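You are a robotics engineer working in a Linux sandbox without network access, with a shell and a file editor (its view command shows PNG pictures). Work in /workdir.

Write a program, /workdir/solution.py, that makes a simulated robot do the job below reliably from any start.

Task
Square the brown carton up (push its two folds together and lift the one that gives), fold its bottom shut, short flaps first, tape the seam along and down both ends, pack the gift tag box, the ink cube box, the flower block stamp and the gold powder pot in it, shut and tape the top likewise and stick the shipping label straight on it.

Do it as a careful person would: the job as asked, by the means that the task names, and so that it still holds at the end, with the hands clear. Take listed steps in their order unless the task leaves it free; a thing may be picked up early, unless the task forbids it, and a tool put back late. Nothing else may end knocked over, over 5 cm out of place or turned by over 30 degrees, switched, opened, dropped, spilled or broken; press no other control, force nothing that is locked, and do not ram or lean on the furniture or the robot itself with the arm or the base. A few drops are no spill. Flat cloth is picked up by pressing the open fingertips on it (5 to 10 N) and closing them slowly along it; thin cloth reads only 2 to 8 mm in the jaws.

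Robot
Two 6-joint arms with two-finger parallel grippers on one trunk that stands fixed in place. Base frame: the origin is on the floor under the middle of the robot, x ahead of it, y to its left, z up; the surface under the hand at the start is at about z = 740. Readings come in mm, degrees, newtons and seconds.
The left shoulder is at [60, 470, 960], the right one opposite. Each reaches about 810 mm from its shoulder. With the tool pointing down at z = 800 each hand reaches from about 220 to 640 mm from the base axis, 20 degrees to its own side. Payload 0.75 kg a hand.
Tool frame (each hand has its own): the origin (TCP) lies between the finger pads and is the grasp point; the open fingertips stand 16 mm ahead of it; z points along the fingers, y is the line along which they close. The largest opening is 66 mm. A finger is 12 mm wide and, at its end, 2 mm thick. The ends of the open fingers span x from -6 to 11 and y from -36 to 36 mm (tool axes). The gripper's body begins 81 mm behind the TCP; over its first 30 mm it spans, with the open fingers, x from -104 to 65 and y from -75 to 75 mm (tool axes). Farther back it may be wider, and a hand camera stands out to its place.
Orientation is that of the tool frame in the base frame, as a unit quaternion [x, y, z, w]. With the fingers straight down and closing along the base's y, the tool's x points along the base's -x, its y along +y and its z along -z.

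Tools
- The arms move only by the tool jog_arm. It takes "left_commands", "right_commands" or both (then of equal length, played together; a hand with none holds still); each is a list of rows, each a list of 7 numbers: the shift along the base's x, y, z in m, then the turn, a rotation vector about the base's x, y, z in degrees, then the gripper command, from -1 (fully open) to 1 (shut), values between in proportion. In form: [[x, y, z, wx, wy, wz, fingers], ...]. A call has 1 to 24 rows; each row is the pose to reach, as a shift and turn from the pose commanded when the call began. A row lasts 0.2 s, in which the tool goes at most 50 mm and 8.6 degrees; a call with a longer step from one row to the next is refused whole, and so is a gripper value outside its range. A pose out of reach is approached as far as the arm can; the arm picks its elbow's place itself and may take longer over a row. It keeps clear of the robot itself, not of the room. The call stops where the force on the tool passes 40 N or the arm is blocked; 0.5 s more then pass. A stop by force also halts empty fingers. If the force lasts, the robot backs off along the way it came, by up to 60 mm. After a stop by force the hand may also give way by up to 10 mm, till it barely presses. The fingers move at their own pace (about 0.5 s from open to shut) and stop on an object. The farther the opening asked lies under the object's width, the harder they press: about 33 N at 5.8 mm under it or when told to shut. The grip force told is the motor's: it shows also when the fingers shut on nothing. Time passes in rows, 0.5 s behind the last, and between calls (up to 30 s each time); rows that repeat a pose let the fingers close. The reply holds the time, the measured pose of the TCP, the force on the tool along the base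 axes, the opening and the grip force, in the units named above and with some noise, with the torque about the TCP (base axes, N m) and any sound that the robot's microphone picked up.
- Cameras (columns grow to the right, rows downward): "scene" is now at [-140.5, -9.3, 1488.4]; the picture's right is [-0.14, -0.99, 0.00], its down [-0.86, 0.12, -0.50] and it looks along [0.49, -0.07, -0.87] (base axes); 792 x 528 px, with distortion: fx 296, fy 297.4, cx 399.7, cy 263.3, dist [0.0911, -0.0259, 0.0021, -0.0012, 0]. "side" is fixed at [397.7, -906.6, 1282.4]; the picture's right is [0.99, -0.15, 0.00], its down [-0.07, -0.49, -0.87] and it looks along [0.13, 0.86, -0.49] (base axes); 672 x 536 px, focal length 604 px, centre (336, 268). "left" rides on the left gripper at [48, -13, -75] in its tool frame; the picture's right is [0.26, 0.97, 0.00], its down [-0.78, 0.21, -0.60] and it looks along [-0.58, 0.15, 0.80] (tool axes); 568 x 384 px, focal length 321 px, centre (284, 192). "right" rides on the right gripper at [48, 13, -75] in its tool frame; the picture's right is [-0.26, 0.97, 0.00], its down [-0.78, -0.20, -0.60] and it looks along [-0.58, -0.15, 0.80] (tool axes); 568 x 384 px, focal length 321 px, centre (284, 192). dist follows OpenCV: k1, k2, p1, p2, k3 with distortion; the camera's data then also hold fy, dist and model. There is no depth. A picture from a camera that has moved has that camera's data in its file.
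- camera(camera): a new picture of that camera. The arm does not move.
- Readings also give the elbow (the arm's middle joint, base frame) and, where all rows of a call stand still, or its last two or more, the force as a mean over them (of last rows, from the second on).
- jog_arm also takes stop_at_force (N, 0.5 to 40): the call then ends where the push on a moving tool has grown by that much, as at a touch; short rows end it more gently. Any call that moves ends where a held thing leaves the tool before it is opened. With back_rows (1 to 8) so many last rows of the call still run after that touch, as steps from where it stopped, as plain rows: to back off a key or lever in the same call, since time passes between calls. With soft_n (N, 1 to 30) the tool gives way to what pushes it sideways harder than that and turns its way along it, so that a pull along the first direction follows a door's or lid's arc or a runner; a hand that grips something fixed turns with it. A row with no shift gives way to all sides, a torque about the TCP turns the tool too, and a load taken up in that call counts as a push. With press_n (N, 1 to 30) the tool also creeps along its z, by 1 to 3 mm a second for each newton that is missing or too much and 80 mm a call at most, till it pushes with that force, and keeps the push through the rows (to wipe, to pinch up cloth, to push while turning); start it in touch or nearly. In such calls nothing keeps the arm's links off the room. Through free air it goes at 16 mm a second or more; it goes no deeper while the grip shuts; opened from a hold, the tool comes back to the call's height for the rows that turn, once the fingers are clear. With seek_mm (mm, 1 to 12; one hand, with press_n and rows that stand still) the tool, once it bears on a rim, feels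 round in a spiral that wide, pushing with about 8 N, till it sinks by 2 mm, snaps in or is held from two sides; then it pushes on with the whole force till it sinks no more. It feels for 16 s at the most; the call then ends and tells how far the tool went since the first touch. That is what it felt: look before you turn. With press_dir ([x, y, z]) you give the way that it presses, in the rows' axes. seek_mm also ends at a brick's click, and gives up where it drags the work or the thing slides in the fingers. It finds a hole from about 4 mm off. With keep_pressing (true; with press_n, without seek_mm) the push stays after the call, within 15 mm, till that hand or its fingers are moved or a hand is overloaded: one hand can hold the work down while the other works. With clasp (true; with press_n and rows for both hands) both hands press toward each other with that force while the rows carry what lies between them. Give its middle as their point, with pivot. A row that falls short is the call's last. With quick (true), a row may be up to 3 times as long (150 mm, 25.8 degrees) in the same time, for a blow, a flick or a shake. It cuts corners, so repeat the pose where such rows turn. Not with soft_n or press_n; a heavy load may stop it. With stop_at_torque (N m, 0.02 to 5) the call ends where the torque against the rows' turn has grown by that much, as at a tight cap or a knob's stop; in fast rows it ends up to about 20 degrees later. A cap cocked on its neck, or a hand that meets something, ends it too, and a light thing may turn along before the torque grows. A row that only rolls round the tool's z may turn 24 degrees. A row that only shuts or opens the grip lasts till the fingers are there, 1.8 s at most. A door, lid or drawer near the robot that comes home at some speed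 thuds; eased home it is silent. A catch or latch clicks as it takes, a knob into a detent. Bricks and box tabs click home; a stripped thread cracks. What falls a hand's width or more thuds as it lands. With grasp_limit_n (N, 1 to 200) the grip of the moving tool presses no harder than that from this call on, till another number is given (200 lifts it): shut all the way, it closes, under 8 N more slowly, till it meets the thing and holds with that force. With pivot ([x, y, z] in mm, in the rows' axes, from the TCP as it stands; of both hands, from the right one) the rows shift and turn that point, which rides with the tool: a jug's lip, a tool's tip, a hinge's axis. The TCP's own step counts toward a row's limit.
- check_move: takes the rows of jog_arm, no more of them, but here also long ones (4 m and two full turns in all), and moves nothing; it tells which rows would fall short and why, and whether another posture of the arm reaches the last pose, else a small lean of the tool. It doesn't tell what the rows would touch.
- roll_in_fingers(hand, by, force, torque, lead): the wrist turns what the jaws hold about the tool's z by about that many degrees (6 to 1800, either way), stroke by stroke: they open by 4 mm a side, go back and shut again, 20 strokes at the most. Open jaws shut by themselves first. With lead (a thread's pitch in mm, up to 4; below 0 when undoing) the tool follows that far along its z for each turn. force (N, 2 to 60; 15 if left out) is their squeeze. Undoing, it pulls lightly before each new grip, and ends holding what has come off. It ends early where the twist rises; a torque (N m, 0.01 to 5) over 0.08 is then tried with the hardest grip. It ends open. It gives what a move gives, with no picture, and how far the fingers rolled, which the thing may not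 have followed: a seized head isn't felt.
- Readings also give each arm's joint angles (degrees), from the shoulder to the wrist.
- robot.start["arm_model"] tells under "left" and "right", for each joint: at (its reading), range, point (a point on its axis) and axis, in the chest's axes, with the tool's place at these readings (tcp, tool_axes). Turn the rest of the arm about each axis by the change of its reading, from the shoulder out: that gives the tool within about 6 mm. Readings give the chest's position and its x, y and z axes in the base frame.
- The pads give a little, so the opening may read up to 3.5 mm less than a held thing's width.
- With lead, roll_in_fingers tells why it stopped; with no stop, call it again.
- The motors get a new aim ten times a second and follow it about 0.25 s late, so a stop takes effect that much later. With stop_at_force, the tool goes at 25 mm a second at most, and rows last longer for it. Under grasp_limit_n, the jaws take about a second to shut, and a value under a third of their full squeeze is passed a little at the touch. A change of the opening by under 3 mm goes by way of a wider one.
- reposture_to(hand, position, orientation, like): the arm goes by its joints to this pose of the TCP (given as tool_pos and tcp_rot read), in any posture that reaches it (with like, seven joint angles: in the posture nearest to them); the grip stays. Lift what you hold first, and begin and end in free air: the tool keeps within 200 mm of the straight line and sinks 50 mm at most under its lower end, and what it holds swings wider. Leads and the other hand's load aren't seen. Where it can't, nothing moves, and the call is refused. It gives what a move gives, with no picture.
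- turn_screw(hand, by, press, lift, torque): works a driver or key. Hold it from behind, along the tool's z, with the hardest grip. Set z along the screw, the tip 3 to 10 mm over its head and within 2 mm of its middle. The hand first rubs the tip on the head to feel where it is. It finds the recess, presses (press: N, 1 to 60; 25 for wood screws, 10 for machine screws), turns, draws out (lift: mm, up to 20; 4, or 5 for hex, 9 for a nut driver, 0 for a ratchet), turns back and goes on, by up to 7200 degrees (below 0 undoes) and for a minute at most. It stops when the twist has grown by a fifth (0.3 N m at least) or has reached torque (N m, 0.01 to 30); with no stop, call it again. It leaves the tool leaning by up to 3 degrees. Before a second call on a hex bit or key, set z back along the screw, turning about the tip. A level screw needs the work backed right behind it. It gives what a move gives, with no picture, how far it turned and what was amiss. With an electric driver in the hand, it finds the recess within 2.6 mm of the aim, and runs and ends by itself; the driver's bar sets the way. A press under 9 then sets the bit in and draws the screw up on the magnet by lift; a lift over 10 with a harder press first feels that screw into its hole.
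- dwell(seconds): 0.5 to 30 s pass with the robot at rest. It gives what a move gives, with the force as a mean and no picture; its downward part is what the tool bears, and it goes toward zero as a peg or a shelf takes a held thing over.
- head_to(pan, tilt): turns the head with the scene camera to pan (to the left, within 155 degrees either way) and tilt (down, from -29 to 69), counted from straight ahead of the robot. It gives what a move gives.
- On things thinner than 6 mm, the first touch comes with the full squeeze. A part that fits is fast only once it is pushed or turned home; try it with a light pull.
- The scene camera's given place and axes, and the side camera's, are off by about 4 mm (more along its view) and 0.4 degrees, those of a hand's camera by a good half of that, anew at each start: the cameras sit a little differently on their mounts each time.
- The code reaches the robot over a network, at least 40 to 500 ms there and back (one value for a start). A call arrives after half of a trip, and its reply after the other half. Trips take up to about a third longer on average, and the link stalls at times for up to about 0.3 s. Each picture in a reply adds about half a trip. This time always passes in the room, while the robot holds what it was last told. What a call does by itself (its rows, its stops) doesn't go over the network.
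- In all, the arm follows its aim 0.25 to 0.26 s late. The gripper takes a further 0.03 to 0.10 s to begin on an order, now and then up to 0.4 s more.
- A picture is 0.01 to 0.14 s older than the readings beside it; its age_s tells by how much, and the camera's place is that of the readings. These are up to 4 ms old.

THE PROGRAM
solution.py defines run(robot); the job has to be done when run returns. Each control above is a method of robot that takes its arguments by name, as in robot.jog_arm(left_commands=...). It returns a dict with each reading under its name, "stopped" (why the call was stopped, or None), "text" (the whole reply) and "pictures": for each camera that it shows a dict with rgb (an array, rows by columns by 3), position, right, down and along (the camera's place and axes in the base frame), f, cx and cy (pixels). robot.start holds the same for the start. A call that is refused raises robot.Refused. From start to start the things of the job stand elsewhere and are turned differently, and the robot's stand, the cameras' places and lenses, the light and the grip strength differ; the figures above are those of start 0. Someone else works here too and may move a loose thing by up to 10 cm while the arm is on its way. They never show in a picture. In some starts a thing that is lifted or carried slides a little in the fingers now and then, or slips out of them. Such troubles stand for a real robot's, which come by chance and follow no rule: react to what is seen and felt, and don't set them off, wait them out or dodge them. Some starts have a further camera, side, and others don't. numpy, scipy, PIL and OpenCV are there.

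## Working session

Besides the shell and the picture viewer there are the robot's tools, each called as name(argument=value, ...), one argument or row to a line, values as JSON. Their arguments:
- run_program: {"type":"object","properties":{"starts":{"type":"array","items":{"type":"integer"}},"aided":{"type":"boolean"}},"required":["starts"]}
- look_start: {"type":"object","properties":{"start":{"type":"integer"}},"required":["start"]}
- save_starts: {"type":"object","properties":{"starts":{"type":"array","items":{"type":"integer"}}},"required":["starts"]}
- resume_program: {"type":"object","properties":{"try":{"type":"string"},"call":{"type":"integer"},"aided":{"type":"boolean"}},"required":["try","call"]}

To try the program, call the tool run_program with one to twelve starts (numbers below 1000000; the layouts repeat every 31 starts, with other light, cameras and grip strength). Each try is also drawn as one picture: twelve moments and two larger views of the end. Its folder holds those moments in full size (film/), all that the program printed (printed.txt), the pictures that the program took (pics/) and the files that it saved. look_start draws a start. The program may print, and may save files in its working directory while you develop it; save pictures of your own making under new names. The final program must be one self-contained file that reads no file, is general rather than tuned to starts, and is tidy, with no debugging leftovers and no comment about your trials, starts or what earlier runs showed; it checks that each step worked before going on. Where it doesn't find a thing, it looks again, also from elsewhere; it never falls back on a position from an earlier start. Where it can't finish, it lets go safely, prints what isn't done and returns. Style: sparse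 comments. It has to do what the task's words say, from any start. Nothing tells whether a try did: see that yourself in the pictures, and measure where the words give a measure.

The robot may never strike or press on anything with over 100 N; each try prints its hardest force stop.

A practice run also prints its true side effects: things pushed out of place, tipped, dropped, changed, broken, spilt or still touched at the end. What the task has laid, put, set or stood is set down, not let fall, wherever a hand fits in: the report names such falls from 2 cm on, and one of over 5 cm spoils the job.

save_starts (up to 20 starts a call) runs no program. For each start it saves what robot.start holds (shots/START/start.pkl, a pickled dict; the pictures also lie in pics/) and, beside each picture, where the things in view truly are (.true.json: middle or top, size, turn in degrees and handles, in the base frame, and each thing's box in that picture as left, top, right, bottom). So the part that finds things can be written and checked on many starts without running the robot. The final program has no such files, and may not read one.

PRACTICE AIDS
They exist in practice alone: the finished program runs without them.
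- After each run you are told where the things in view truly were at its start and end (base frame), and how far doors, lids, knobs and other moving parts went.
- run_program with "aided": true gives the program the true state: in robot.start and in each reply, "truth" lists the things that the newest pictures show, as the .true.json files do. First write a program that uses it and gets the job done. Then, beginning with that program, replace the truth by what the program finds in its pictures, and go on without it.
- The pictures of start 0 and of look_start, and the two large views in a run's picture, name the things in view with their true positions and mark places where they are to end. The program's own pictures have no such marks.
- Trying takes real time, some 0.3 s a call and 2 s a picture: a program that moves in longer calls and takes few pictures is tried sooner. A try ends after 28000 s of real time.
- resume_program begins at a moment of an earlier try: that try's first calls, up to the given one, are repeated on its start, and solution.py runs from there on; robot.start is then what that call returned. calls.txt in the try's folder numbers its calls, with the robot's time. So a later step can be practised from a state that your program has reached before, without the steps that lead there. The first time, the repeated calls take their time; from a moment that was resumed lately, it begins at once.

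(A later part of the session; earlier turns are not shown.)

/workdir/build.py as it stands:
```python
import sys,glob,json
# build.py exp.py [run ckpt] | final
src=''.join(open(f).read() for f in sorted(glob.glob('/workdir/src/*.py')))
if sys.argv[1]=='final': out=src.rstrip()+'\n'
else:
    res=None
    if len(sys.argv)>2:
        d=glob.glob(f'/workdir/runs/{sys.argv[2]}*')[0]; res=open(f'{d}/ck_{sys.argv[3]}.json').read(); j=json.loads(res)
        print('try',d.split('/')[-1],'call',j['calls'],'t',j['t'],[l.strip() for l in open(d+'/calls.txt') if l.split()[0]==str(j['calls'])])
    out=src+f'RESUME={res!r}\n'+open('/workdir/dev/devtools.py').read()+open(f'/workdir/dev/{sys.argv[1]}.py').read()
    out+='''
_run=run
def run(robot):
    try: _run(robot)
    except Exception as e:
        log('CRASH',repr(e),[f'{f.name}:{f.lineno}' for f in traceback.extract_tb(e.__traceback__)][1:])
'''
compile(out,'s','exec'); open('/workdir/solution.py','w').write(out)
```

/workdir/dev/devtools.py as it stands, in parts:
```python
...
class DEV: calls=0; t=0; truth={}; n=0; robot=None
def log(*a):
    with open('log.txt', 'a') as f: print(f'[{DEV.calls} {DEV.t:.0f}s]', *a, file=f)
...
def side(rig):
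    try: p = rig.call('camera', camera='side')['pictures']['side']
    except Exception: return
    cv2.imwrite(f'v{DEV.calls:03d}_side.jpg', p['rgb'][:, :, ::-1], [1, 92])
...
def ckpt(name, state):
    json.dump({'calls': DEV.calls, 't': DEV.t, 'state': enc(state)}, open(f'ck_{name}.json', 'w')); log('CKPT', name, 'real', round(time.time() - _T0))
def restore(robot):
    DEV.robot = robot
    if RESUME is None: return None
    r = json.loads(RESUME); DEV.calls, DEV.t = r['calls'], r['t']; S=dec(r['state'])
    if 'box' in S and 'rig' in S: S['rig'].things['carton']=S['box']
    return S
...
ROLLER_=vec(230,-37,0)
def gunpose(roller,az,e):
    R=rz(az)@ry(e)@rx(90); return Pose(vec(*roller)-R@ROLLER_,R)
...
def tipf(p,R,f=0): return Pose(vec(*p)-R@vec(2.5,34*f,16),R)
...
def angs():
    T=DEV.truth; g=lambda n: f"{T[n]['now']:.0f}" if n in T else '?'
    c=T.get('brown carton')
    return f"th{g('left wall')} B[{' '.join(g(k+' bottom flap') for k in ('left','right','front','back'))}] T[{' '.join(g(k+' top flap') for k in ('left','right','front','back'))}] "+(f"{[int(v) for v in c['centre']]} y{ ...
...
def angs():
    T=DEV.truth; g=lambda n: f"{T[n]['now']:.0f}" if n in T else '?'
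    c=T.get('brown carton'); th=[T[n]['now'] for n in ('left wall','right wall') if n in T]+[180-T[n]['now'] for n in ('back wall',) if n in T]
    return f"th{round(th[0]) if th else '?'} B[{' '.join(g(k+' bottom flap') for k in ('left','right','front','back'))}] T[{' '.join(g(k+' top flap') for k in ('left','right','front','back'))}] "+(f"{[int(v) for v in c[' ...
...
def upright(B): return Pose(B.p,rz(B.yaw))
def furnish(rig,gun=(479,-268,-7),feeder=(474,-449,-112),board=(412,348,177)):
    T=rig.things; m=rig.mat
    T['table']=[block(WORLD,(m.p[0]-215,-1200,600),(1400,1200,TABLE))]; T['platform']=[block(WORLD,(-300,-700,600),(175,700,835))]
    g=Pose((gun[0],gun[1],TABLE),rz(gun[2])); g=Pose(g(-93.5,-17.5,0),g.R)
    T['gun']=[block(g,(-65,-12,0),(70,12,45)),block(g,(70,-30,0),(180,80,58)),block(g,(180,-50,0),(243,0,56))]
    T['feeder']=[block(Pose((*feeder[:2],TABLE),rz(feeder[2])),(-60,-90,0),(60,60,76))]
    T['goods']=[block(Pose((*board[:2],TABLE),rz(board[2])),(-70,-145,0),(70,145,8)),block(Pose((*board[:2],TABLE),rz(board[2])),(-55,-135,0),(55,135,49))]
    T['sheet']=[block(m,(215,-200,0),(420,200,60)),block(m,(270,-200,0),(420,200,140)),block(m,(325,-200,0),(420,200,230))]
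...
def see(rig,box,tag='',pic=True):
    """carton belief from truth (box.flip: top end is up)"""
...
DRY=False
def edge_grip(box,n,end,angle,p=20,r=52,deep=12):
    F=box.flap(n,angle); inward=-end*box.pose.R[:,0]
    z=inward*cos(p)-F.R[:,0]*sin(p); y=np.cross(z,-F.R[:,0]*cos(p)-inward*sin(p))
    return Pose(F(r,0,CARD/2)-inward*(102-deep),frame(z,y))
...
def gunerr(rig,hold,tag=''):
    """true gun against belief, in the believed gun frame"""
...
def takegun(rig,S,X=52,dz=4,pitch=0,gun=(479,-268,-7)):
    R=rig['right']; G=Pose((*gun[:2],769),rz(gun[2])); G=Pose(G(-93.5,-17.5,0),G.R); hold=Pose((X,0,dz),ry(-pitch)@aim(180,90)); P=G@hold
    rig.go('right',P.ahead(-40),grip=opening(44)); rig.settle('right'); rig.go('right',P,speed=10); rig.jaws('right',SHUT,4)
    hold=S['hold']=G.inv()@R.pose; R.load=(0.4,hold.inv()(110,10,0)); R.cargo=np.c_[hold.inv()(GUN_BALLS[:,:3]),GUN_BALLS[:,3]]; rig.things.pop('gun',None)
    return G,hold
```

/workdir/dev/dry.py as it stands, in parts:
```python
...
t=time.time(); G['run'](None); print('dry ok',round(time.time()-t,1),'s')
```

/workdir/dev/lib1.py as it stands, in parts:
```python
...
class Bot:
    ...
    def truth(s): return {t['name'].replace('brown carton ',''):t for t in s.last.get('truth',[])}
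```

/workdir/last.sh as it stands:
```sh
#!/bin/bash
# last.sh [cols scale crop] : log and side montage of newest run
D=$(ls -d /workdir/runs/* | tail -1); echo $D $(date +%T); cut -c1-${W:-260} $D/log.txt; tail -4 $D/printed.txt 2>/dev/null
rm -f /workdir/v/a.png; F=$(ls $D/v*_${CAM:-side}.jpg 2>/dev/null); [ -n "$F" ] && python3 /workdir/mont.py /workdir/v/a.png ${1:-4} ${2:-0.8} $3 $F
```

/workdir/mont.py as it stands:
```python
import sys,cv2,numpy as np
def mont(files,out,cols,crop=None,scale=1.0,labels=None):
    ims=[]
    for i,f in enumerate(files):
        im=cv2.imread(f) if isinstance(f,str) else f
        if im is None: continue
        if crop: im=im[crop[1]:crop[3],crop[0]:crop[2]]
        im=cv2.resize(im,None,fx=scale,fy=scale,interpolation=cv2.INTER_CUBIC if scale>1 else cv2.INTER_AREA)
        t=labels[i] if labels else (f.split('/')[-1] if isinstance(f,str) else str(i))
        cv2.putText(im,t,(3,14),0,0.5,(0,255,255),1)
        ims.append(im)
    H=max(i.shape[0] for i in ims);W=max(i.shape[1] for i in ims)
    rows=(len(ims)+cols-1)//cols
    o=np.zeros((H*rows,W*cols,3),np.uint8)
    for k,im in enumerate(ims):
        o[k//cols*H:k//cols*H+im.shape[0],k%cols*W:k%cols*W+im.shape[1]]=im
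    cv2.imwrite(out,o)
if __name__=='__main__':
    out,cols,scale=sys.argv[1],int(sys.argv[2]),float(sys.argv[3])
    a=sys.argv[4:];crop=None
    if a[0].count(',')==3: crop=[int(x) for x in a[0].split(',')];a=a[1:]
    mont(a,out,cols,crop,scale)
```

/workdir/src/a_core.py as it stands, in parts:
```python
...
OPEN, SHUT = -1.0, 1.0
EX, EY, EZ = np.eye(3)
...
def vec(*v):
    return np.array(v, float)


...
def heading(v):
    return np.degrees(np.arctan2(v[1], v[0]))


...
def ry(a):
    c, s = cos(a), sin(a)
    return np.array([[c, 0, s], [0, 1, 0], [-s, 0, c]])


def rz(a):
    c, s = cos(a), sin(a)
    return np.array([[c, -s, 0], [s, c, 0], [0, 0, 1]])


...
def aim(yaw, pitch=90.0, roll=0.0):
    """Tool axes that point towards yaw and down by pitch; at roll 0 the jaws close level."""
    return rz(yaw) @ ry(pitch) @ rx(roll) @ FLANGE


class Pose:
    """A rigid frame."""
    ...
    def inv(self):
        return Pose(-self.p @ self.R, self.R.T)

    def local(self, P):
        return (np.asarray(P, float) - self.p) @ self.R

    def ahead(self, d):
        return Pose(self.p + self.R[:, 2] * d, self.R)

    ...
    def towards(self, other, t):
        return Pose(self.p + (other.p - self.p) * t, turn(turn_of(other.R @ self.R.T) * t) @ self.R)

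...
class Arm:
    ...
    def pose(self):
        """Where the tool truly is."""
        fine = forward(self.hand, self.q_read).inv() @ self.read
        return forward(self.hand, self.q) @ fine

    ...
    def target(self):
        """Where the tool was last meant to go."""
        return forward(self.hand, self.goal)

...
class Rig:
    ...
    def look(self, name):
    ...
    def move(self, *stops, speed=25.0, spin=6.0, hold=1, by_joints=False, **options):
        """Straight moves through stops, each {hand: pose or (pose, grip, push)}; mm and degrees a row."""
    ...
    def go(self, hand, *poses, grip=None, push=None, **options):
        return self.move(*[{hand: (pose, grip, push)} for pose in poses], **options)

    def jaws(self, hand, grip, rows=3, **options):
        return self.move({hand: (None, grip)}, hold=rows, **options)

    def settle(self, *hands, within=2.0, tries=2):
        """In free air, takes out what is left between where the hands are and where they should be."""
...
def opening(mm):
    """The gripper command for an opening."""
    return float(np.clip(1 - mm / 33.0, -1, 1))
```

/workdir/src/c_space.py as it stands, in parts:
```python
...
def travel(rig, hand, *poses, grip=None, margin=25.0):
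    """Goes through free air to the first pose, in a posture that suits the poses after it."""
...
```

View /workdir/v/b.png

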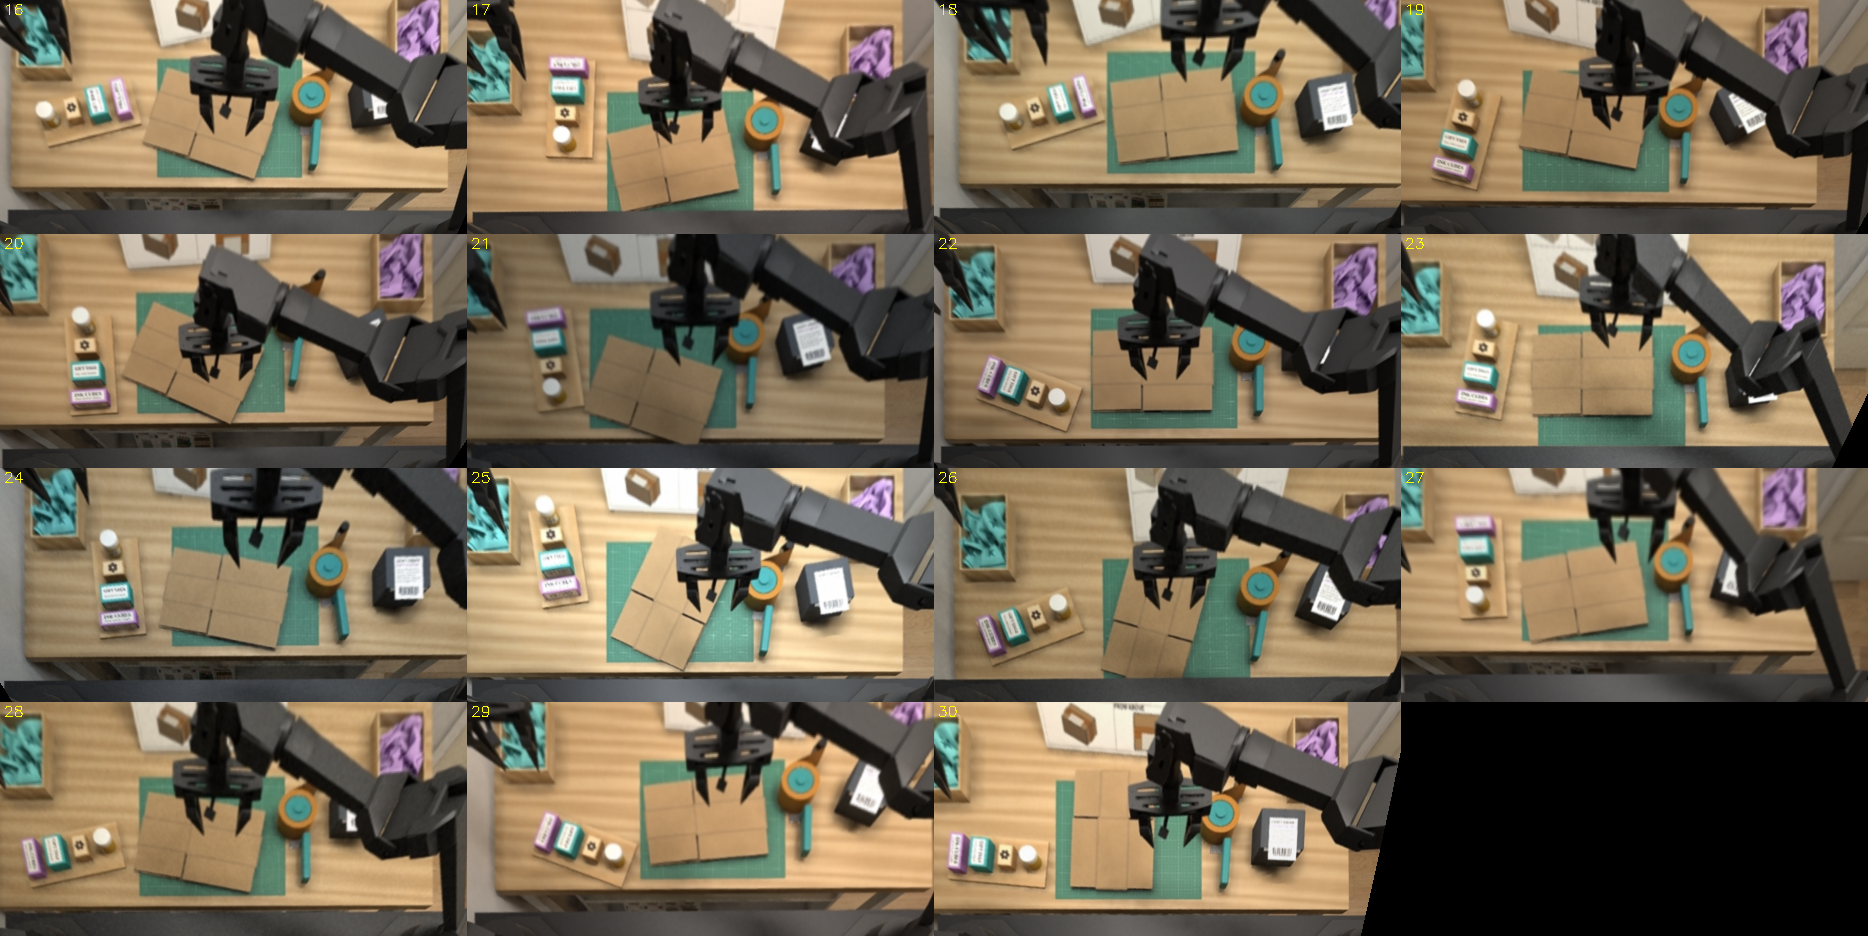

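```bash
cd /workdir && cat > dev/f20.py <<'E'
def run(robot):
    S=restore(robot); rig=S['rig']; L=rig['left']; R=rig['right']; furnish(rig)
    box=S['box']; B=lambda a: edge_grip(box,(0,1),1,a); C=lambda a: edge_grip(box,(0,-1),-1,a)
    rig.move(*[{'left':C(a),'right':B(a)} for a in (70,58,46)],speed=8)
    rig.jaws('right',opening(16)); rig.go('right',B(46).ahead(-70),speed=10); box.flaps[(0,1),1]=box.flaps[(0,-1),1]=42
    G=Pose((479,-268,769),rz(-7)); G=Pose(G(-93.5,-17.5,0),G.R); P=G@Pose((57,0,-1),ry(-45)@aim(180,90))
    travel(rig,'right',P.ahead(-60),P,grip=opening(44))
    G,hold=takegun(rig,S,57,-1,45); R.contact=hold.inv()(ROLLER_)
    rig.go('right',P+EZ*110,speed=15)
    U1=Pose((430,-120,861),rz(-35)); T=lambda s,z,e: gunpose(U1(s,0,49.5+z),U1.yaw,e)@hold
    travel(rig,'right',T(175,30,82),T(121,-50,82),T(121,0,80),T(108,12,72),T(40,12,60),T(-108,12,40)); see(rig,box)
    U0=upright(box.pose); g=U0.inv()@L.target
    rig.go('left',*[U0.towards(U1,t)@g+EZ*5 for t in np.linspace(0,1,6)],U1@g,speed=12); box.pose=U1; see(rig,box)
    rig.jaws('left',opening(16)); rig.go('left',L.target.ahead(-70),speed=10); see(rig,box)
    U=upright(box.pose); H=lambda z,s=-45,p=45: U@tipf((s,0,z),aim(0,p,0))
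    travel(rig,'left',H(125),H(50),grip=OPEN); rig.settle('left',within=1)
    rig.go('left',H(80),push=-EZ*5,speed=10); rig.go('left',H(53),push=-EZ*20,speed=8); see(rig,box)
    U=upright(box.pose); T=lambda s,z,e: gunpose(U(s,0,49.5+z),U.yaw,e)@hold; u=U.R[:,0]
    rig.go('right',T(145,-50,82)); rig.settle('right'); gunerr(rig,hold,'far')
    ckpt('gun',S)
    rig.go('right',T(122,-50,82),speed=6); gunerr(rig,hold,'touch')
    rig.go('right',T(120,-50,82),push=-u*6,speed=6); gunerr(rig,hold,'press')
    rig.go('right',T(120,-5,82),push=-u*6,speed=6); gunerr(rig,hold,'up')
    rig.go('right',T(116,8,80),push=-u*4-EZ*4,speed=4); rig.go('right',T(105,12,76),push=-u*2-EZ*8,speed=4); gunerr(rig,hold,'over')
    rig.go('right',T(40,12,65),push=-u*2-EZ*8,speed=6); gunerr(rig,hold,'top'); rig.look('scene')
    ckpt('half',S)
E
python3 build.py f20 042 e; python3 dev/dry.py
```

```text
try 042_start1 call 192 t 274.5 ['192 275.1 s camera']
  run:1057 r:room 32 q4 4 step 7
  takegun:1048 r:gun 9
  takegun:1048 r:gun -3
  takegun:1048 r:gun -13
  run:1063 l:carton -17
  run:1066 l:room 34 q4 4 step 7
CKPT gun
  run:1071 r:carton 2
  run:1072 r:carton -0
  run:1073 r:carton -1
  run:1074 r:carton -0
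  run:1074 r:carton 3
  run:1075 r:carton 2
CKPT half
dry ok 0.3 s
```

resume_program(
  try="042_start1",
  call=192,
  aided=true,
)

```text
start 1: the program ran to its end; ended at 352 s after 45 calls; force stops 0; side effects: wc carton back bottom is still touched; wc carton front bottom is still touched; wc gun is still touched; picture: runs/047_start1/film.png
truly, at the start (base frame, mm): brown carton middle [486.0, 75.0, 742.0], turned -84.0 degrees; gift tag box middle [414.0, 386.0, 763.0], turned 177.0 degrees; brown carton inside top [446.0, 71.0, 818.0], turned -84.0 degrees; ink cube box middle [417.0, 456.0, 761.0], turned 177.0 degrees; flower block stamp middle [410.0, 312.0, 761.0], turned 177.0 degrees; gold powder pot middle [407.0, 240.0, 768.0], turned 177.0 degrees; shipping label middle [450.0, -440.0, 815.0], turned -112.0 degrees; brown carton back bottom flap middle [417.0, -82.0, 751.0], turned to 0.0 degrees (shut 90.0, open 0.0); brown carton right bottom flap middle [424.0, -112.0, 744.0], turned to -0.0 degrees (shut 90.0, open 0.0); brown carton front bottom flap middle [402.0, 67.0, 742.0], turned to 0.0 degrees (shut 90.0, open 0.0); brown carton left bottom flap middle [403.0, 97.0, 748.0], turned to 0.0 degrees (shut 90.0, open 0.0); brown carton back wall middle [500.0, -74.0, 751.0], turned to 178.0 degrees (shut 90.0, open 0.0); brown carton right wall middle [503.0, -104.0, 744.0], turned to 2.0 degrees (shut 90.0, open 0.0); brown carton left wall middle [483.0, 105.0, 748.0], turned to 2.0 degrees (shut 90.0, open 0.0); brown carton back top flap middle [584.0, -66.0, 751.0], turned to 0.0 degrees (shut 90.0, open 0.0); order board middle [412.0, 348.0, 744.0], turned 177.0 degrees
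truly, at the end (base frame, mm): brown carton middle [380.0, -175.0, 861.0], turned -35.0 degrees; gift tag box middle [414.0, 386.0, 763.0], turned 177.0 degrees; brown carton inside top [424.0, -113.0, 901.0], turned -35.0 degrees; ink cube box middle [417.0, 456.0, 761.0], turned 177.0 degrees; flower block stamp middle [410.0, 312.0, 761.0], turned 177.0 degrees; gold powder pot middle [407.0, 240.0, 768.0], turned 177.0 degrees; shipping label middle [450.0, -440.0, 815.0], turned -112.0 degrees; brown carton left bottom flap middle [370.0, -76.0, 903.0], turned to 90.0 degrees (shut 90.0, open 0.0); teal tape gun middle [447.0, -131.0, 1069.0], turned -37.0 degrees; brown carton front bottom flap middle [402.0, -144.0, 907.0], turned to 90.3 degrees (shut 90.0, open 0.0); brown carton left wall middle [340.0, -52.0, 861.0], turned to 87.5 degrees (shut 90.0, open 0.0); brown carton back bottom flap middle [452.0, -85.0, 907.0], turned to 90.3 degrees (shut 90.0, open 0.0); brown carton back wall middle [474.0, -54.0, 861.0], turned to 92.5 degrees (shut 90.0, open 0.0); brown carton right bottom flap middle [484.0, -153.0, 903.0], turned to 90.0 degrees (shut 90.0, open 0.0); brown carton left top flap middle [340.0, -52.0, 781.0], turned to 0.0 degrees (shut 90.0, open 0.0); brown carton front top flap middle [381.0, -174.0, 778.0], turned to 2.5 degrees (shut 90.0, open 0.0)
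truly, parts that move: brown carton back bottom flap turns from 90 (shut) to 0 (open) degrees: 0 at the start, 0 to 90.3 on the way, 90.3 at the end; brown carton right bottom flap turns from 90 (shut) to 0 (open) degrees: -0 at the start, -0 to 90 on the way, 90 at the end; brown carton front bottom flap turns from 90 (shut) to 0 (open) degrees: 0 at the start, 0 to 90.3 on the way, 90.3 at the end; brown carton left bottom flap turns from 90 (shut) to 0 (open) degrees: 0 at the start, 0 to 90 on the way, 90 at the end; brown carton back wall turns from 90 (shut) to 0 (open) degrees: 178 at the start, 92.5 to 178 on the way, 92.5 at the end; brown carton right wall turns from 90 (shut) to 0 (open) degrees: 2 at the start, 2 to 87.5 on the way, 87.5 at the end; brown carton left wall turns from 90 (shut) to 0 (open) degrees: 2 at the start, 2 to 87.5 on the way, 87.5 at the end; brown carton back top flap turns from 90 (shut) to 0 (open) degrees: 0 at the start, 0 to 0 on the way, 0 at the end
```

```bash
cd /workdir && ./last.sh 4 1.0 100,130,520,480
```

```text
/workdir/runs/047_start1 19:30:27
[205 304s]  th87 B[88 88 42 42] T[0 ? 1 ? box [429.8  51.2 867. ] y-91 [0.05, -0.02, 1.0] | le[-2.1  1.1  2.5] F[ 3 -1  0] re[-0.7 -4.7 -6.5] F[-11  -2  -9]
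[209 311s]  th87 B[89 88 44 42] T[0 ? 1 ? box [ 431.  -114.   862.6] y-35 [0.01, 0.02, 1.0] | le[-1.4  0.2  1.5] F[ 1 -2  4] re[-0.1 -4.9 -6.3] F[-7 -2 -5]
[213 316s]  th87 B[88 88 38 42] T[0 ? 1 ? box [ 427.4 -112.7  861. ] y-37 [0.01, 0.0, 1.0] | le[-0.5 -1.   0.4] F[ 3 -8 -3] re[ 0.3 -4.9 -6.6] F[-6 -2 -4]
[221 330s]  th87 B[90 90 90 90] T[0 ? 3 ? box [ 426.2 -114.7  861. ] y-37 [0.01, 0.0, 1.0] | le[-4.4 -0.1  0.1] F[-2 -2 24] re[ 1.1 -4.9 -8.1] F[-3 -2 -4]
[225 335s] far handle [ 1.5 -0.2  3.5] droop -0.4 swing -0.7 w 21.7 th88 B[90 90 90 90 le[-4.5 -0.2  0. ] F[ 0 -1 24] re[ 1.  -0.3  2.1] F[ 4  1 -6]
[225 335s] CKPT gun real 133
[227 337s] touch handle [ 1.3 -0.1  3.1] droop -0.2 swing -0.3 w 21.7 th88 B[90 90 90 90 le[-4.5 -0.2  0.1] F[-2  0 23] re[ 0.9  1.5 -4.1] F[10  4 -5]
[229 339s] press handle [ 1.8 -2.   2.8] droop -0.7 swing 0.5 w 21.7 th88 B[90 90 90 90 le[-4.5 -0.2 -0. ] F[-2  0 23] re[-2.1  4.  -3.4] F[13  4 -2]
[231 342s] up handle [ 1.7 -1.6  3.2] droop -0.6 swing 0.7 w 21.7 th88 B[90 90 90 90 le[-4.6 -0.2  0.1] F[-1  1 23] re[-2.2  6.6 -1.5] F[  4  -1 -10]
[233 346s]   text: heard: rip
[234 346s] over handle [ 1.4 -2.4  3.3] droop -0.5 swing 1.1 w 21.7 th88 B[90 90 90 90 le[-4.6 -0.2 -0. ] F[-2  1 24] re[ 3.  -2.4 -9.4] F[13  4  0]
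[235 351s]   text: heard: rip, rip, rip
[236 351s] top handle [ 0.8 -5.7  2. ] droop 0.3 swing 3.8 w 22.0 th88 B[90 90 90 90 le[-4.4 -0.1 -0.1] F[-1  1 22] re[-3.3  4.6 -0.6] F[8 6 2]
[237 351s] CKPT half real 174
```

View /workdir/v/a.png

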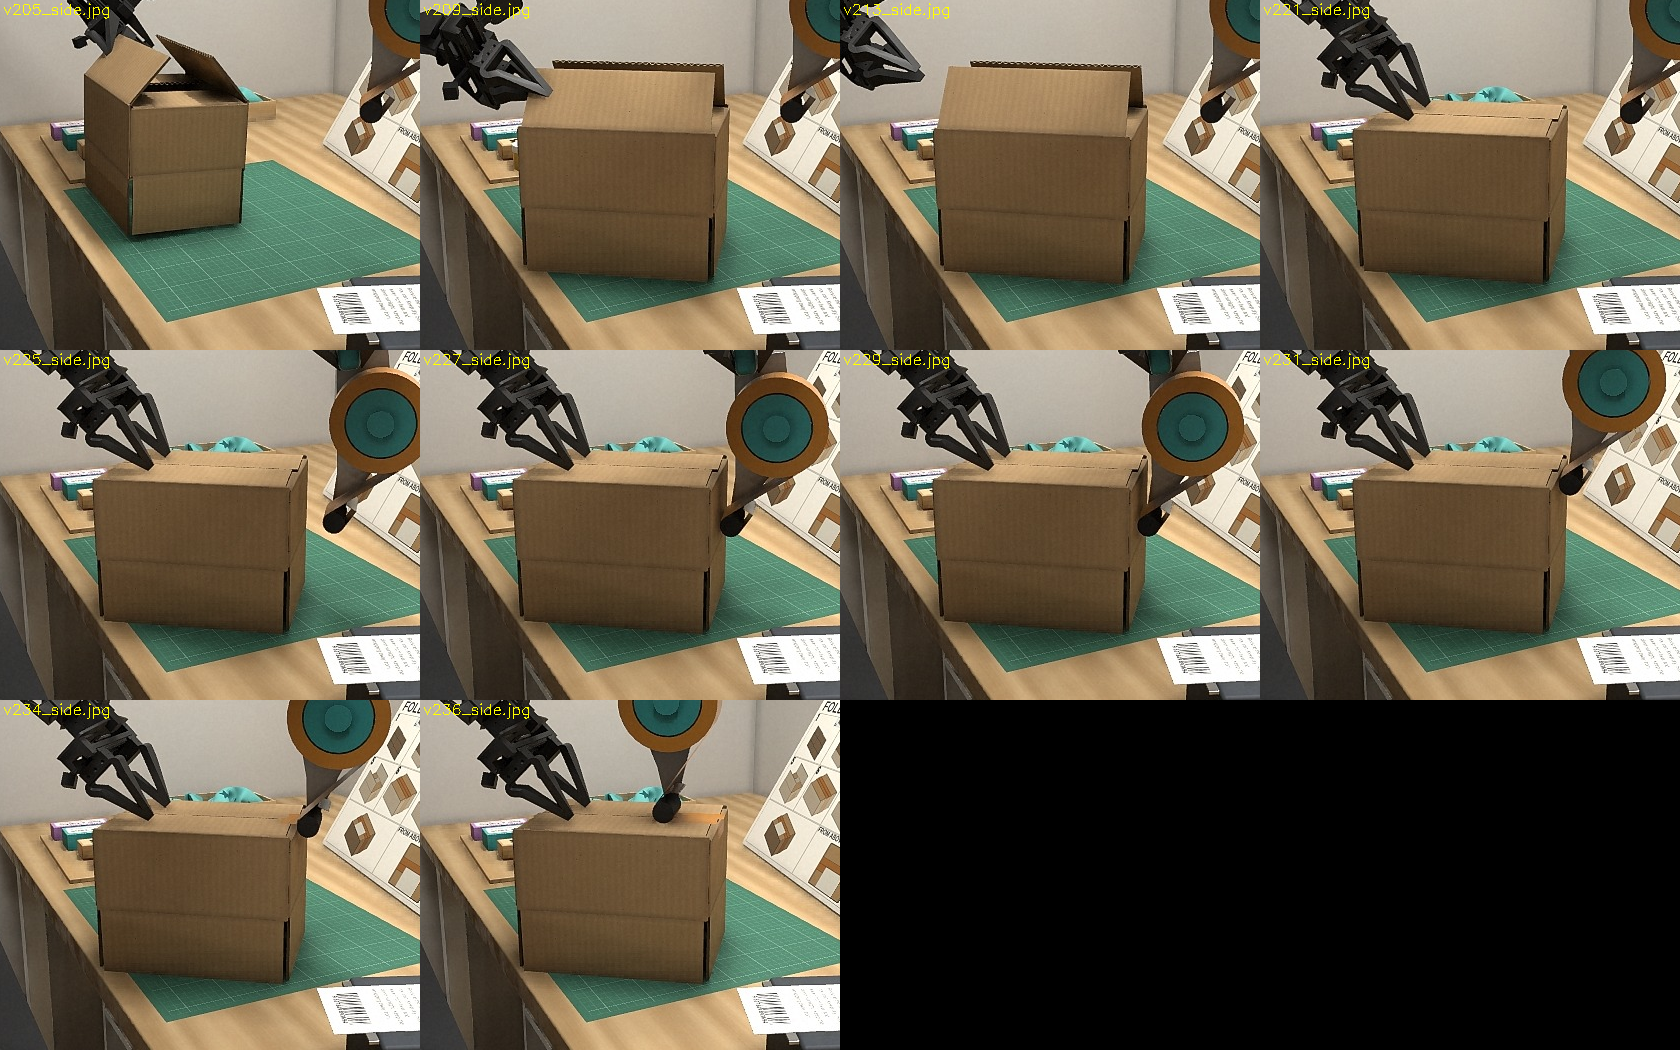

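```bash
cd /workdir && D=runs/047_start1; python3 mont.py v/a.png 3 4 350,200,480,340 $D/v227_side.jpg $D/v229_side.jpg $D/v231_side.jpg $D/v234_side.jpg $D/v236_side.jpg; ls $D/film
```

```text
00_275s.png
01_290s.png
02_290s.png
03_304s.png
04_312s.png
05_317s.png
06_317s.png
07_330s.png
08_351s.png
09_352s.png
10_352s.png
11_352s.png
```

View /workdir/v/a.png

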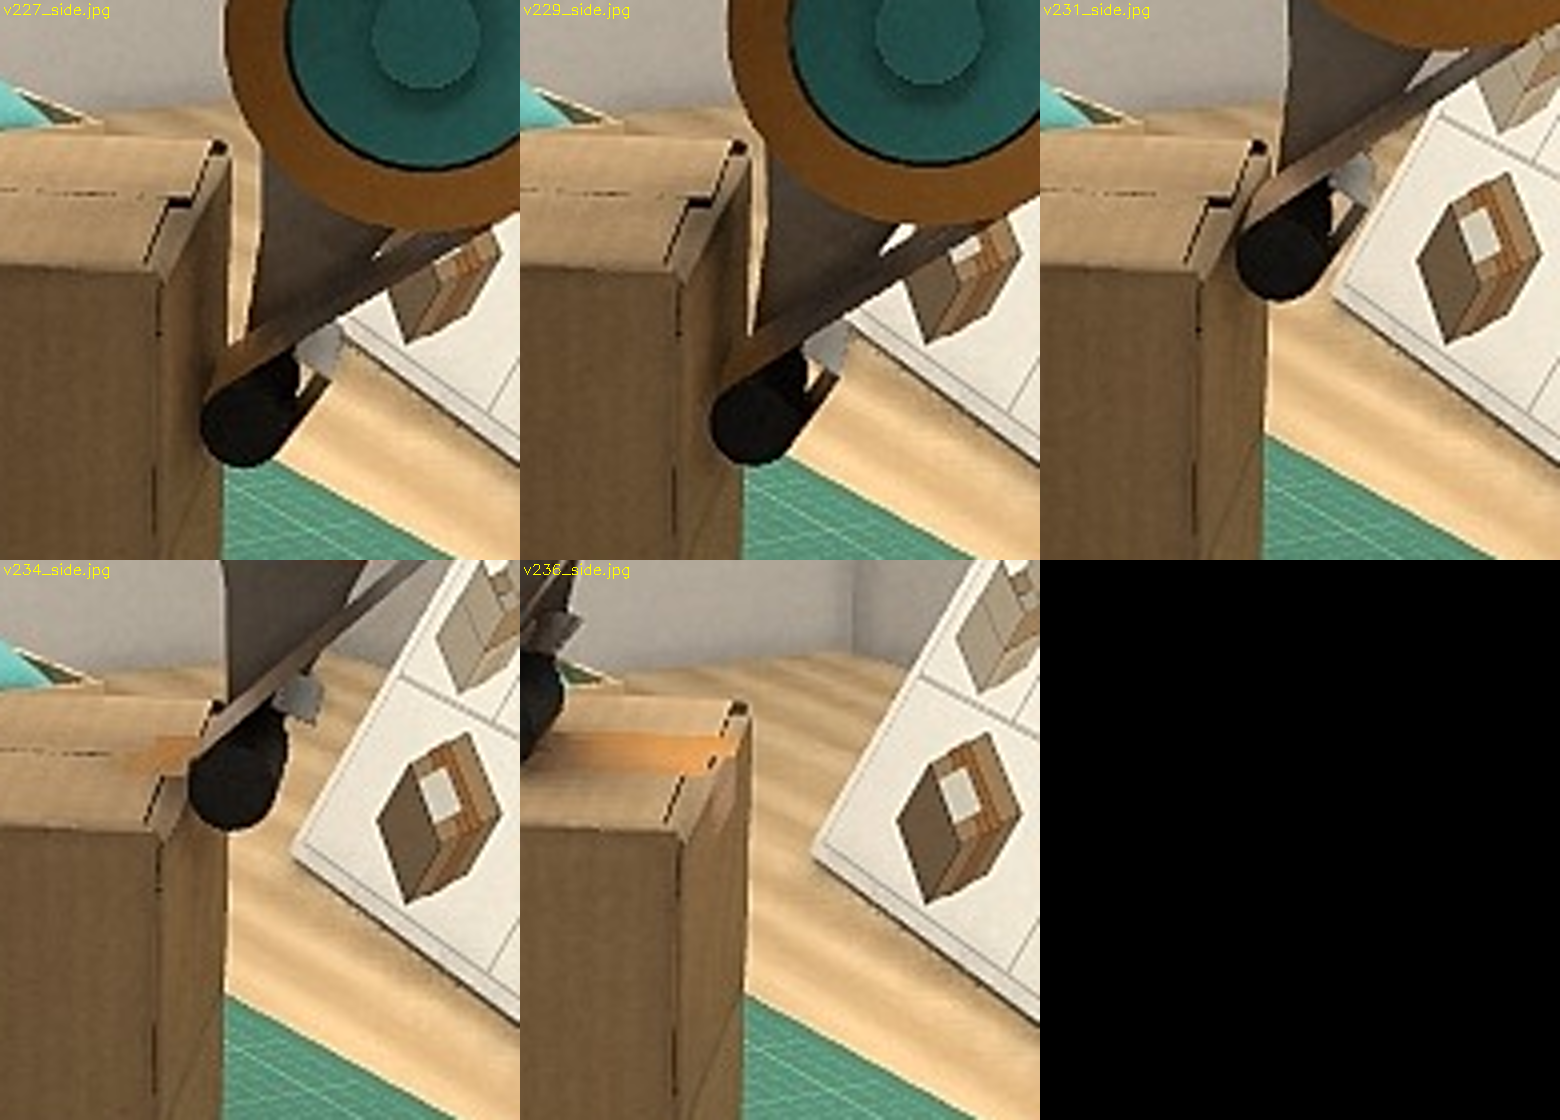

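```bash
cd /workdir && cat >> dev/devtools.py <<'E'
def roll(rig,hold,U,tag='',pic=True):
    """believed and true roller place in the box frame (z from the top face)"""
    if DRY: return
    if pic: side(rig)
    g=rig['right'].pose@hold.inv(); p=U.local(g(ROLLER_))-EZ*49.5; t=DEV.truth.get('teal tape gun'); q=None
    if t and pic:
        h,c=vec(*t['handles'][0]),vec(*t['centre']); d=g.R.T@(c-h); Rg=g.R@ry(-np.degrees(np.arctan2(d[2],d[0])))@rz(heading(d)-10.6); q=U.local(c+Rg@(ROLLER_-vec(93.5,17.5,0)))-EZ*49.5
    b=DEV.truth.get('brown carton')
    log(tag,'roller',p,'true',q,'box',None if not b else U.local(b['centre'])+vec(0,76.7,0),angs().split('] T')[0][5:],'w',rig['right'].width,'F',np.round(U.R.T@rig['right'].force),np.round(rig['left'].force))
E
cat > dev/f21.py <<'E'
def run(robot):
    S=restore(robot); rig=S['rig']; L=rig['left']; R=rig['right']; box=S['box']; hold=S['hold']
    U=upright(box.pose); T=lambda s,z,e: gunpose(U(s,0,49.5+z),U.yaw,e)@hold; u=U.R[:,0]
    rig.go('right',T(125,-60,82),speed=8); roll(rig,hold,U,'near')
    for f in (4,8,12,16):
        rig.go('right',T(120,-60,82),push=-u*f,speed=6); roll(rig,hold,U,f)
    rig.go('right',T(120,-40,82),push=-u*16,speed=5); roll(rig,hold,U,'up')
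    rig.go('right',T(120,-10,82),push=-u*16,speed=5); roll(rig,hold,U,'up')
    ckpt('wall',S)
E
python3 build.py f21 047 gun; python3 dev/dry.py
```

```text
try 047_start1 call 225 t 334.9 ['225 335.1 s camera']
  run:1063 r:carton 5
  run:1065 r:carton -0
  run:1065 r:carton -0
  run:1065 r:carton -0
  run:1065 r:carton -0
  run:1066 r:carton -1
  run:1067 r:carton -1
CKPT wall
dry ok 0.0 s
```

resume_program(
  try="047_start1",
  call=225,
  aided=true,
)

```text
start 1: the program ran to its end; ended at 348 s after 14 calls; force stops 0; side effects: wc carton back bottom is still touched; wc carton front bottom is still touched; wc gun is still touched; picture: runs/048_start1/film.png
truly, at the start (base frame, mm): brown carton middle [486.0, 75.0, 742.0], turned -84.0 degrees; gift tag box middle [414.0, 386.0, 763.0], turned 177.0 degrees; brown carton inside top [446.0, 71.0, 818.0], turned -84.0 degrees; ink cube box middle [417.0, 456.0, 761.0], turned 177.0 degrees; flower block stamp middle [410.0, 312.0, 761.0], turned 177.0 degrees; gold powder pot middle [407.0, 240.0, 768.0], turned 177.0 degrees; shipping label middle [450.0, -440.0, 815.0], turned -112.0 degrees; brown carton back bottom flap middle [417.0, -82.0, 751.0], turned to 0.0 degrees (shut 90.0, open 0.0); brown carton right bottom flap middle [424.0, -112.0, 744.0], turned to -0.0 degrees (shut 90.0, open 0.0); brown carton front bottom flap middle [402.0, 67.0, 742.0], turned to 0.0 degrees (shut 90.0, open 0.0); brown carton left bottom flap middle [403.0, 97.0, 748.0], turned to 0.0 degrees (shut 90.0, open 0.0); brown carton back wall middle [500.0, -74.0, 751.0], turned to 178.0 degrees (shut 90.0, open 0.0); brown carton right wall middle [503.0, -104.0, 744.0], turned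 to 2.0 degrees (shut 90.0, open 0.0); brown carton left wall middle [483.0, 105.0, 748.0], turned to 2.0 degrees (shut 90.0, open 0.0); brown carton back top flap middle [584.0, -66.0, 751.0], turned to 0.0 degrees (shut 90.0, open 0.0); order board middle [412.0, 348.0, 744.0], turned 177.0 degrees
truly, at the end (base frame, mm): brown carton middle [380.0, -175.0, 861.0], turned -35.0 degrees; gift tag box middle [414.0, 386.0, 763.0], turned 177.0 degrees; brown carton inside top [424.0, -113.0, 901.0], turned -35.0 degrees; ink cube box middle [417.0, 456.0, 761.0], turned 177.0 degrees; flower block stamp middle [410.0, 312.0, 761.0], turned 177.0 degrees; gold powder pot middle [407.0, 240.0, 768.0], turned 177.0 degrees; shipping label middle [450.0, -440.0, 815.0], turned -112.0 degrees; brown carton left bottom flap middle [370.0, -76.0, 903.0], turned to 90.0 degrees (shut 90.0, open 0.0); teal tape gun middle [540.0, -192.0, 1038.0], turned -36.0 degrees; brown carton front bottom flap middle [402.0, -144.0, 907.0], turned to 90.3 degrees (shut 90.0, open 0.0); brown carton left wall middle [340.0, -52.0, 861.0], turned to 87.4 degrees (shut 90.0, open 0.0); brown carton back bottom flap middle [452.0, -85.0, 907.0], turned to 90.3 degrees (shut 90.0, open 0.0); brown carton back wall middle [474.0, -54.0, 861.0], turned to 92.6 degrees (shut 90.0, open 0.0); brown carton right bottom flap middle [484.0, -153.0, 903.0], turned to 90.0 degrees (shut 90.0, open 0.0); brown carton left top flap middle [340.0, -52.0, 781.0], turned to 0.0 degrees (shut 90.0, open 0.0); brown carton front top flap middle [381.0, -174.0, 778.0], turned to 2.7 degrees (shut 90.0, open 0.0)
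truly, parts that move: brown carton back bottom flap turns from 90 (shut) to 0 (open) degrees: 0 at the start, 0 to 90.3 on the way, 90.3 at the end; brown carton right bottom flap turns from 90 (shut) to 0 (open) degrees: -0 at the start, -0 to 90 on the way, 90 at the end; brown carton front bottom flap turns from 90 (shut) to 0 (open) degrees: 0 at the start, 0 to 90.3 on the way, 90.3 at the end; brown carton left bottom flap turns from 90 (shut) to 0 (open) degrees: 0 at the start, 0 to 90 on the way, 90 at the end; brown carton back wall turns from 90 (shut) to 0 (open) degrees: 178 at the start, 92.5 to 178 on the way, 92.6 at the end; brown carton right wall turns from 90 (shut) to 0 (open) degrees: 2 at the start, 2 to 87.5 on the way, 87.5 at the end; brown carton left wall turns from 90 (shut) to 0 (open) degrees: 2 at the start, 2 to 87.5 on the way, 87.4 at the end; brown carton back top flap turns from 90 (shut) to 0 (open) degrees: 0 at the start, 0 to 0 on the way, 0 at the end
```

```bash
cd /workdir && ./last.sh 4 3 350,200,480,360
```

```text
/workdir/runs/048_start1 19:34:43
[227 337s] near roller [125.8   0.6 -63.6] true [123.3  -3.  -64.9] box [-1.1  0.7 -0. ] B[90 90 90 90 w 21.7 F [ 4.  6. -6.] [-1.  0. 23.]
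[229 338s] 4 roller [117.9  -0.  -63.6] true [116.   -2.2 -65.2] box [-1.1  0.7 -0. ] B[90 90 90 90 w 21.7 F [ 8. 12. -2.] [-2.  1. 24.]
[231 340s] 8 roller [114.    1.5 -64. ] true [115.7  -0.3 -66. ] box [-1.1  0.7 -0. ] B[90 90 90 90 w 21.7 F [10. 10. -4.] [-1.  2. 23.]
[233 342s] 12 roller [107.7   2.  -64.2] true [115.5  -1.1 -66.9] box [-1.1  0.7 -0. ] B[90 90 90 90 w 22.0 F [10. 10. -4.] [-1.  1. 24.]
[235 343s] 16 roller [102.4   2.4 -64.1] true [115.7   0.5 -67.5] box [-1.1  0.7 -0. ] B[90 90 90 90 w 22.8 F [10.  4. -6.] [-3.  3. 25.]
[237 345s] up roller [100.5   4.1 -46.2] true [116.6   0.8 -48.9] box [-1.1  0.7 -0. ] B[90 90 90 90 w 22.8 F [  8.   2. -10.] [-2.  1. 23.]
[238 348s]   text: heard: rip
[239 348s] up roller [100.2   3.8 -15.2] true [116.3   3.6 -18. ] box [-1.1  0.7 -0. ] B[90 90 90 90 w 22.8 F [  8.   2. -11.] [-2.  2. 24.]
[239 348s] CKPT wall real 152
```

View /workdir/v/a.png

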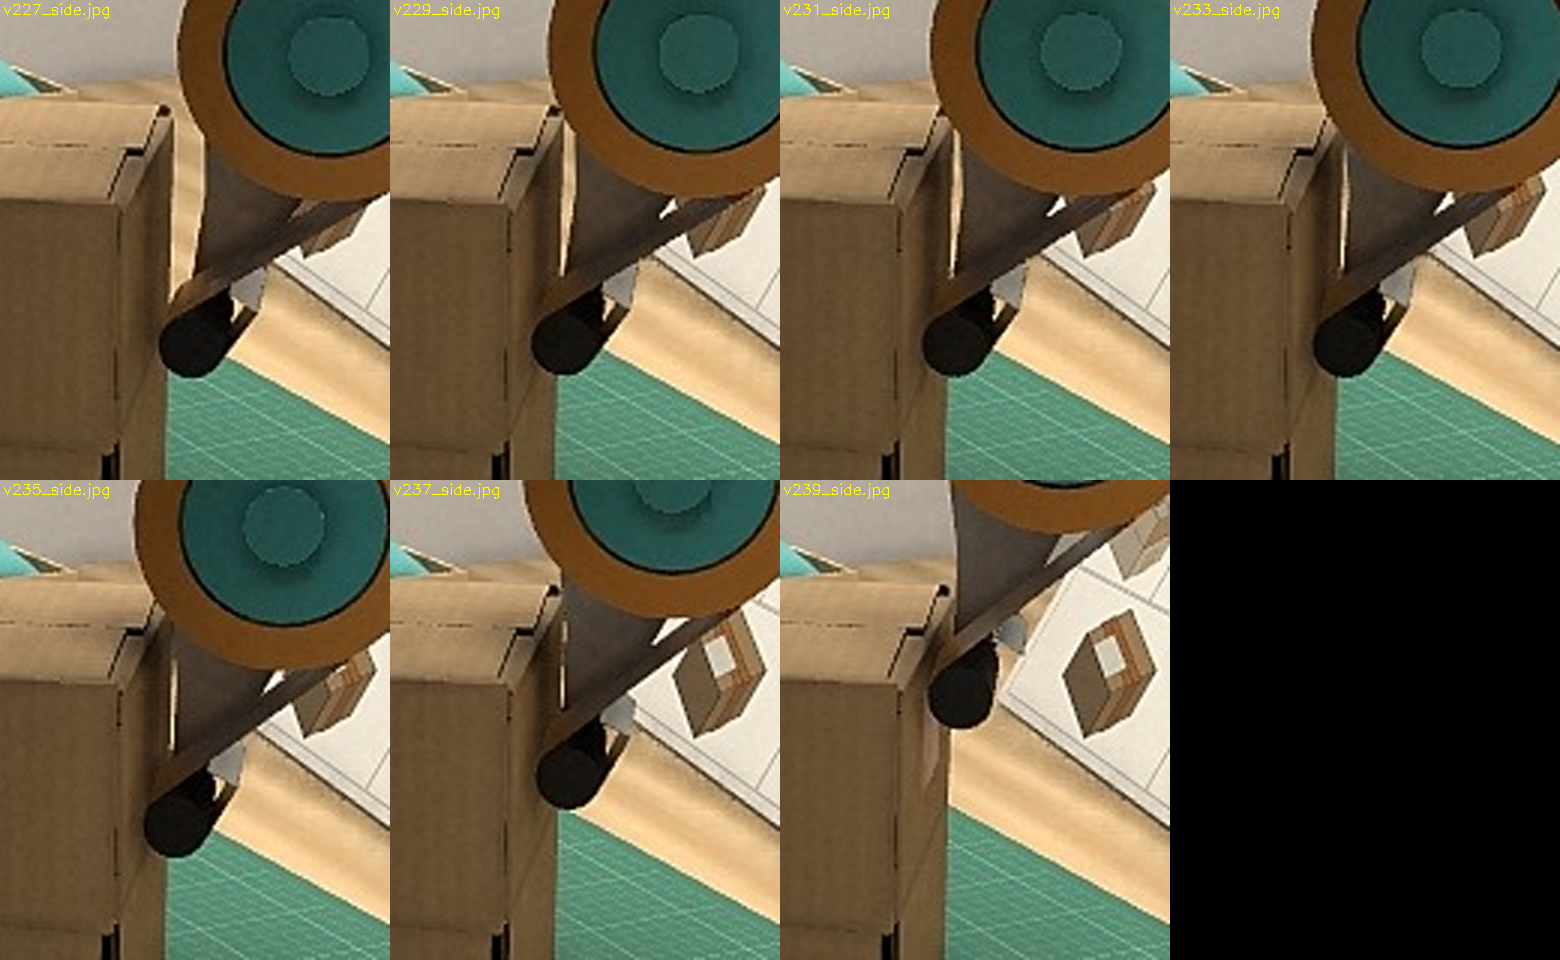

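```bash
cd /workdir && cat > dev/f22.py <<'E'
def run(robot):
    S=restore(robot); rig=S['rig']; L=rig['left']; R=rig['right']; box=S['box']; hold=S['hold']
    U=upright(box.pose); T=lambda s,z,e: gunpose(U(s,0,49.5+z),U.yaw,e)@hold; u=U.R[:,0]
    step=lambda s,z,e,fs,fz: {'right':(T(s,z,e),None,u*fs+EZ*fz)}
    rig.move(step(116,3,82,-13,0),step(110,10,82,-9,-4),speed=4); roll(rig,hold,U,'edge')
    rig.move(step(95,12,80,-4,-8),speed=4); roll(rig,hold,U,'over')
    rig.move(step(-5,12,75,-4,-8),speed=7); roll(rig,hold,U,'mid')
    rig.go('left',L.target+EZ*40,speed=10); roll(rig,hold,U,'lifted')
    H=lambda z: U@tipf((40,52,z),aim(-60,40,0))
    travel(rig,'left',H(90).ahead(-30),H(50),grip=SHUT,margin=15); rig.go('left',H(70)); rig.go('left',H(51),push=-EZ*18,speed=6); roll(rig,hold,U,'held'); rig.look('left')
    ckpt('mid',S)
    rig.move(step(-90,12,55,-4,-8),speed=7); roll(rig,hold,U,'end')
    rig.move(step(-105,12,45,-2,-7),step(-114,7,38,0,-6),speed=4); roll(rig,hold,U,'edge')
    rig.move(step(-119,-4,33,6,-3),step(-120,-20,30,10,-2),speed=4); roll(rig,hold,U,'down')
    rig.move(step(-120,-50,30,10,-2),speed=5); roll(rig,hold,U,'down')
    ckpt('low',S)
    for e in (45,60):
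        rig.move(step(-120,-50,e,10,-2),spin=3); roll(rig,hold,U,e)
    rig.move(step(-150,-50,60,0,0),speed=5); roll(rig,hold,U,'off')
    ckpt('off',S)
E
python3 build.py f22 048 wall; python3 dev/dry.py
```

```text
try 048_start1 call 239 t 347.9 ['239 348.2 s camera']
  run:1064 r:carton -2
  run:1065 r:carton -0
  run:1066 r:carton 0
CRASH Failed('the left arm does not reach [493. -63. 983.]') ['run:1069', 'travel:829']
dry ok 0.0 s
```

```bash
cd /workdir && sed -i 's/tipf((40,52,z),aim(-60,40,0))/tipf((0,58,z),aim(-58,33,0))/; s/H(90).ahead(-30)/H(85).ahead(-20)/' dev/f22.py && python3 build.py f22 048 wall; python3 dev/dry.py
```

```text
try 048_start1 call 239 t 347.9 ['239 348.2 s camera']
  run:1064 r:carton -2
  run:1065 r:carton -0
  run:1066 r:carton 0
CKPT mid
  run:1071 r:carton -3
  run:1072 r:carton -1
  run:1073 r:carton -1
  run:1074 r:carton -1
CKPT low
  run:1077 r:carton -3
  run:1077 r:carton -15
  run:1078 r:carton -11
CKPT off
dry ok 0.2 s
```

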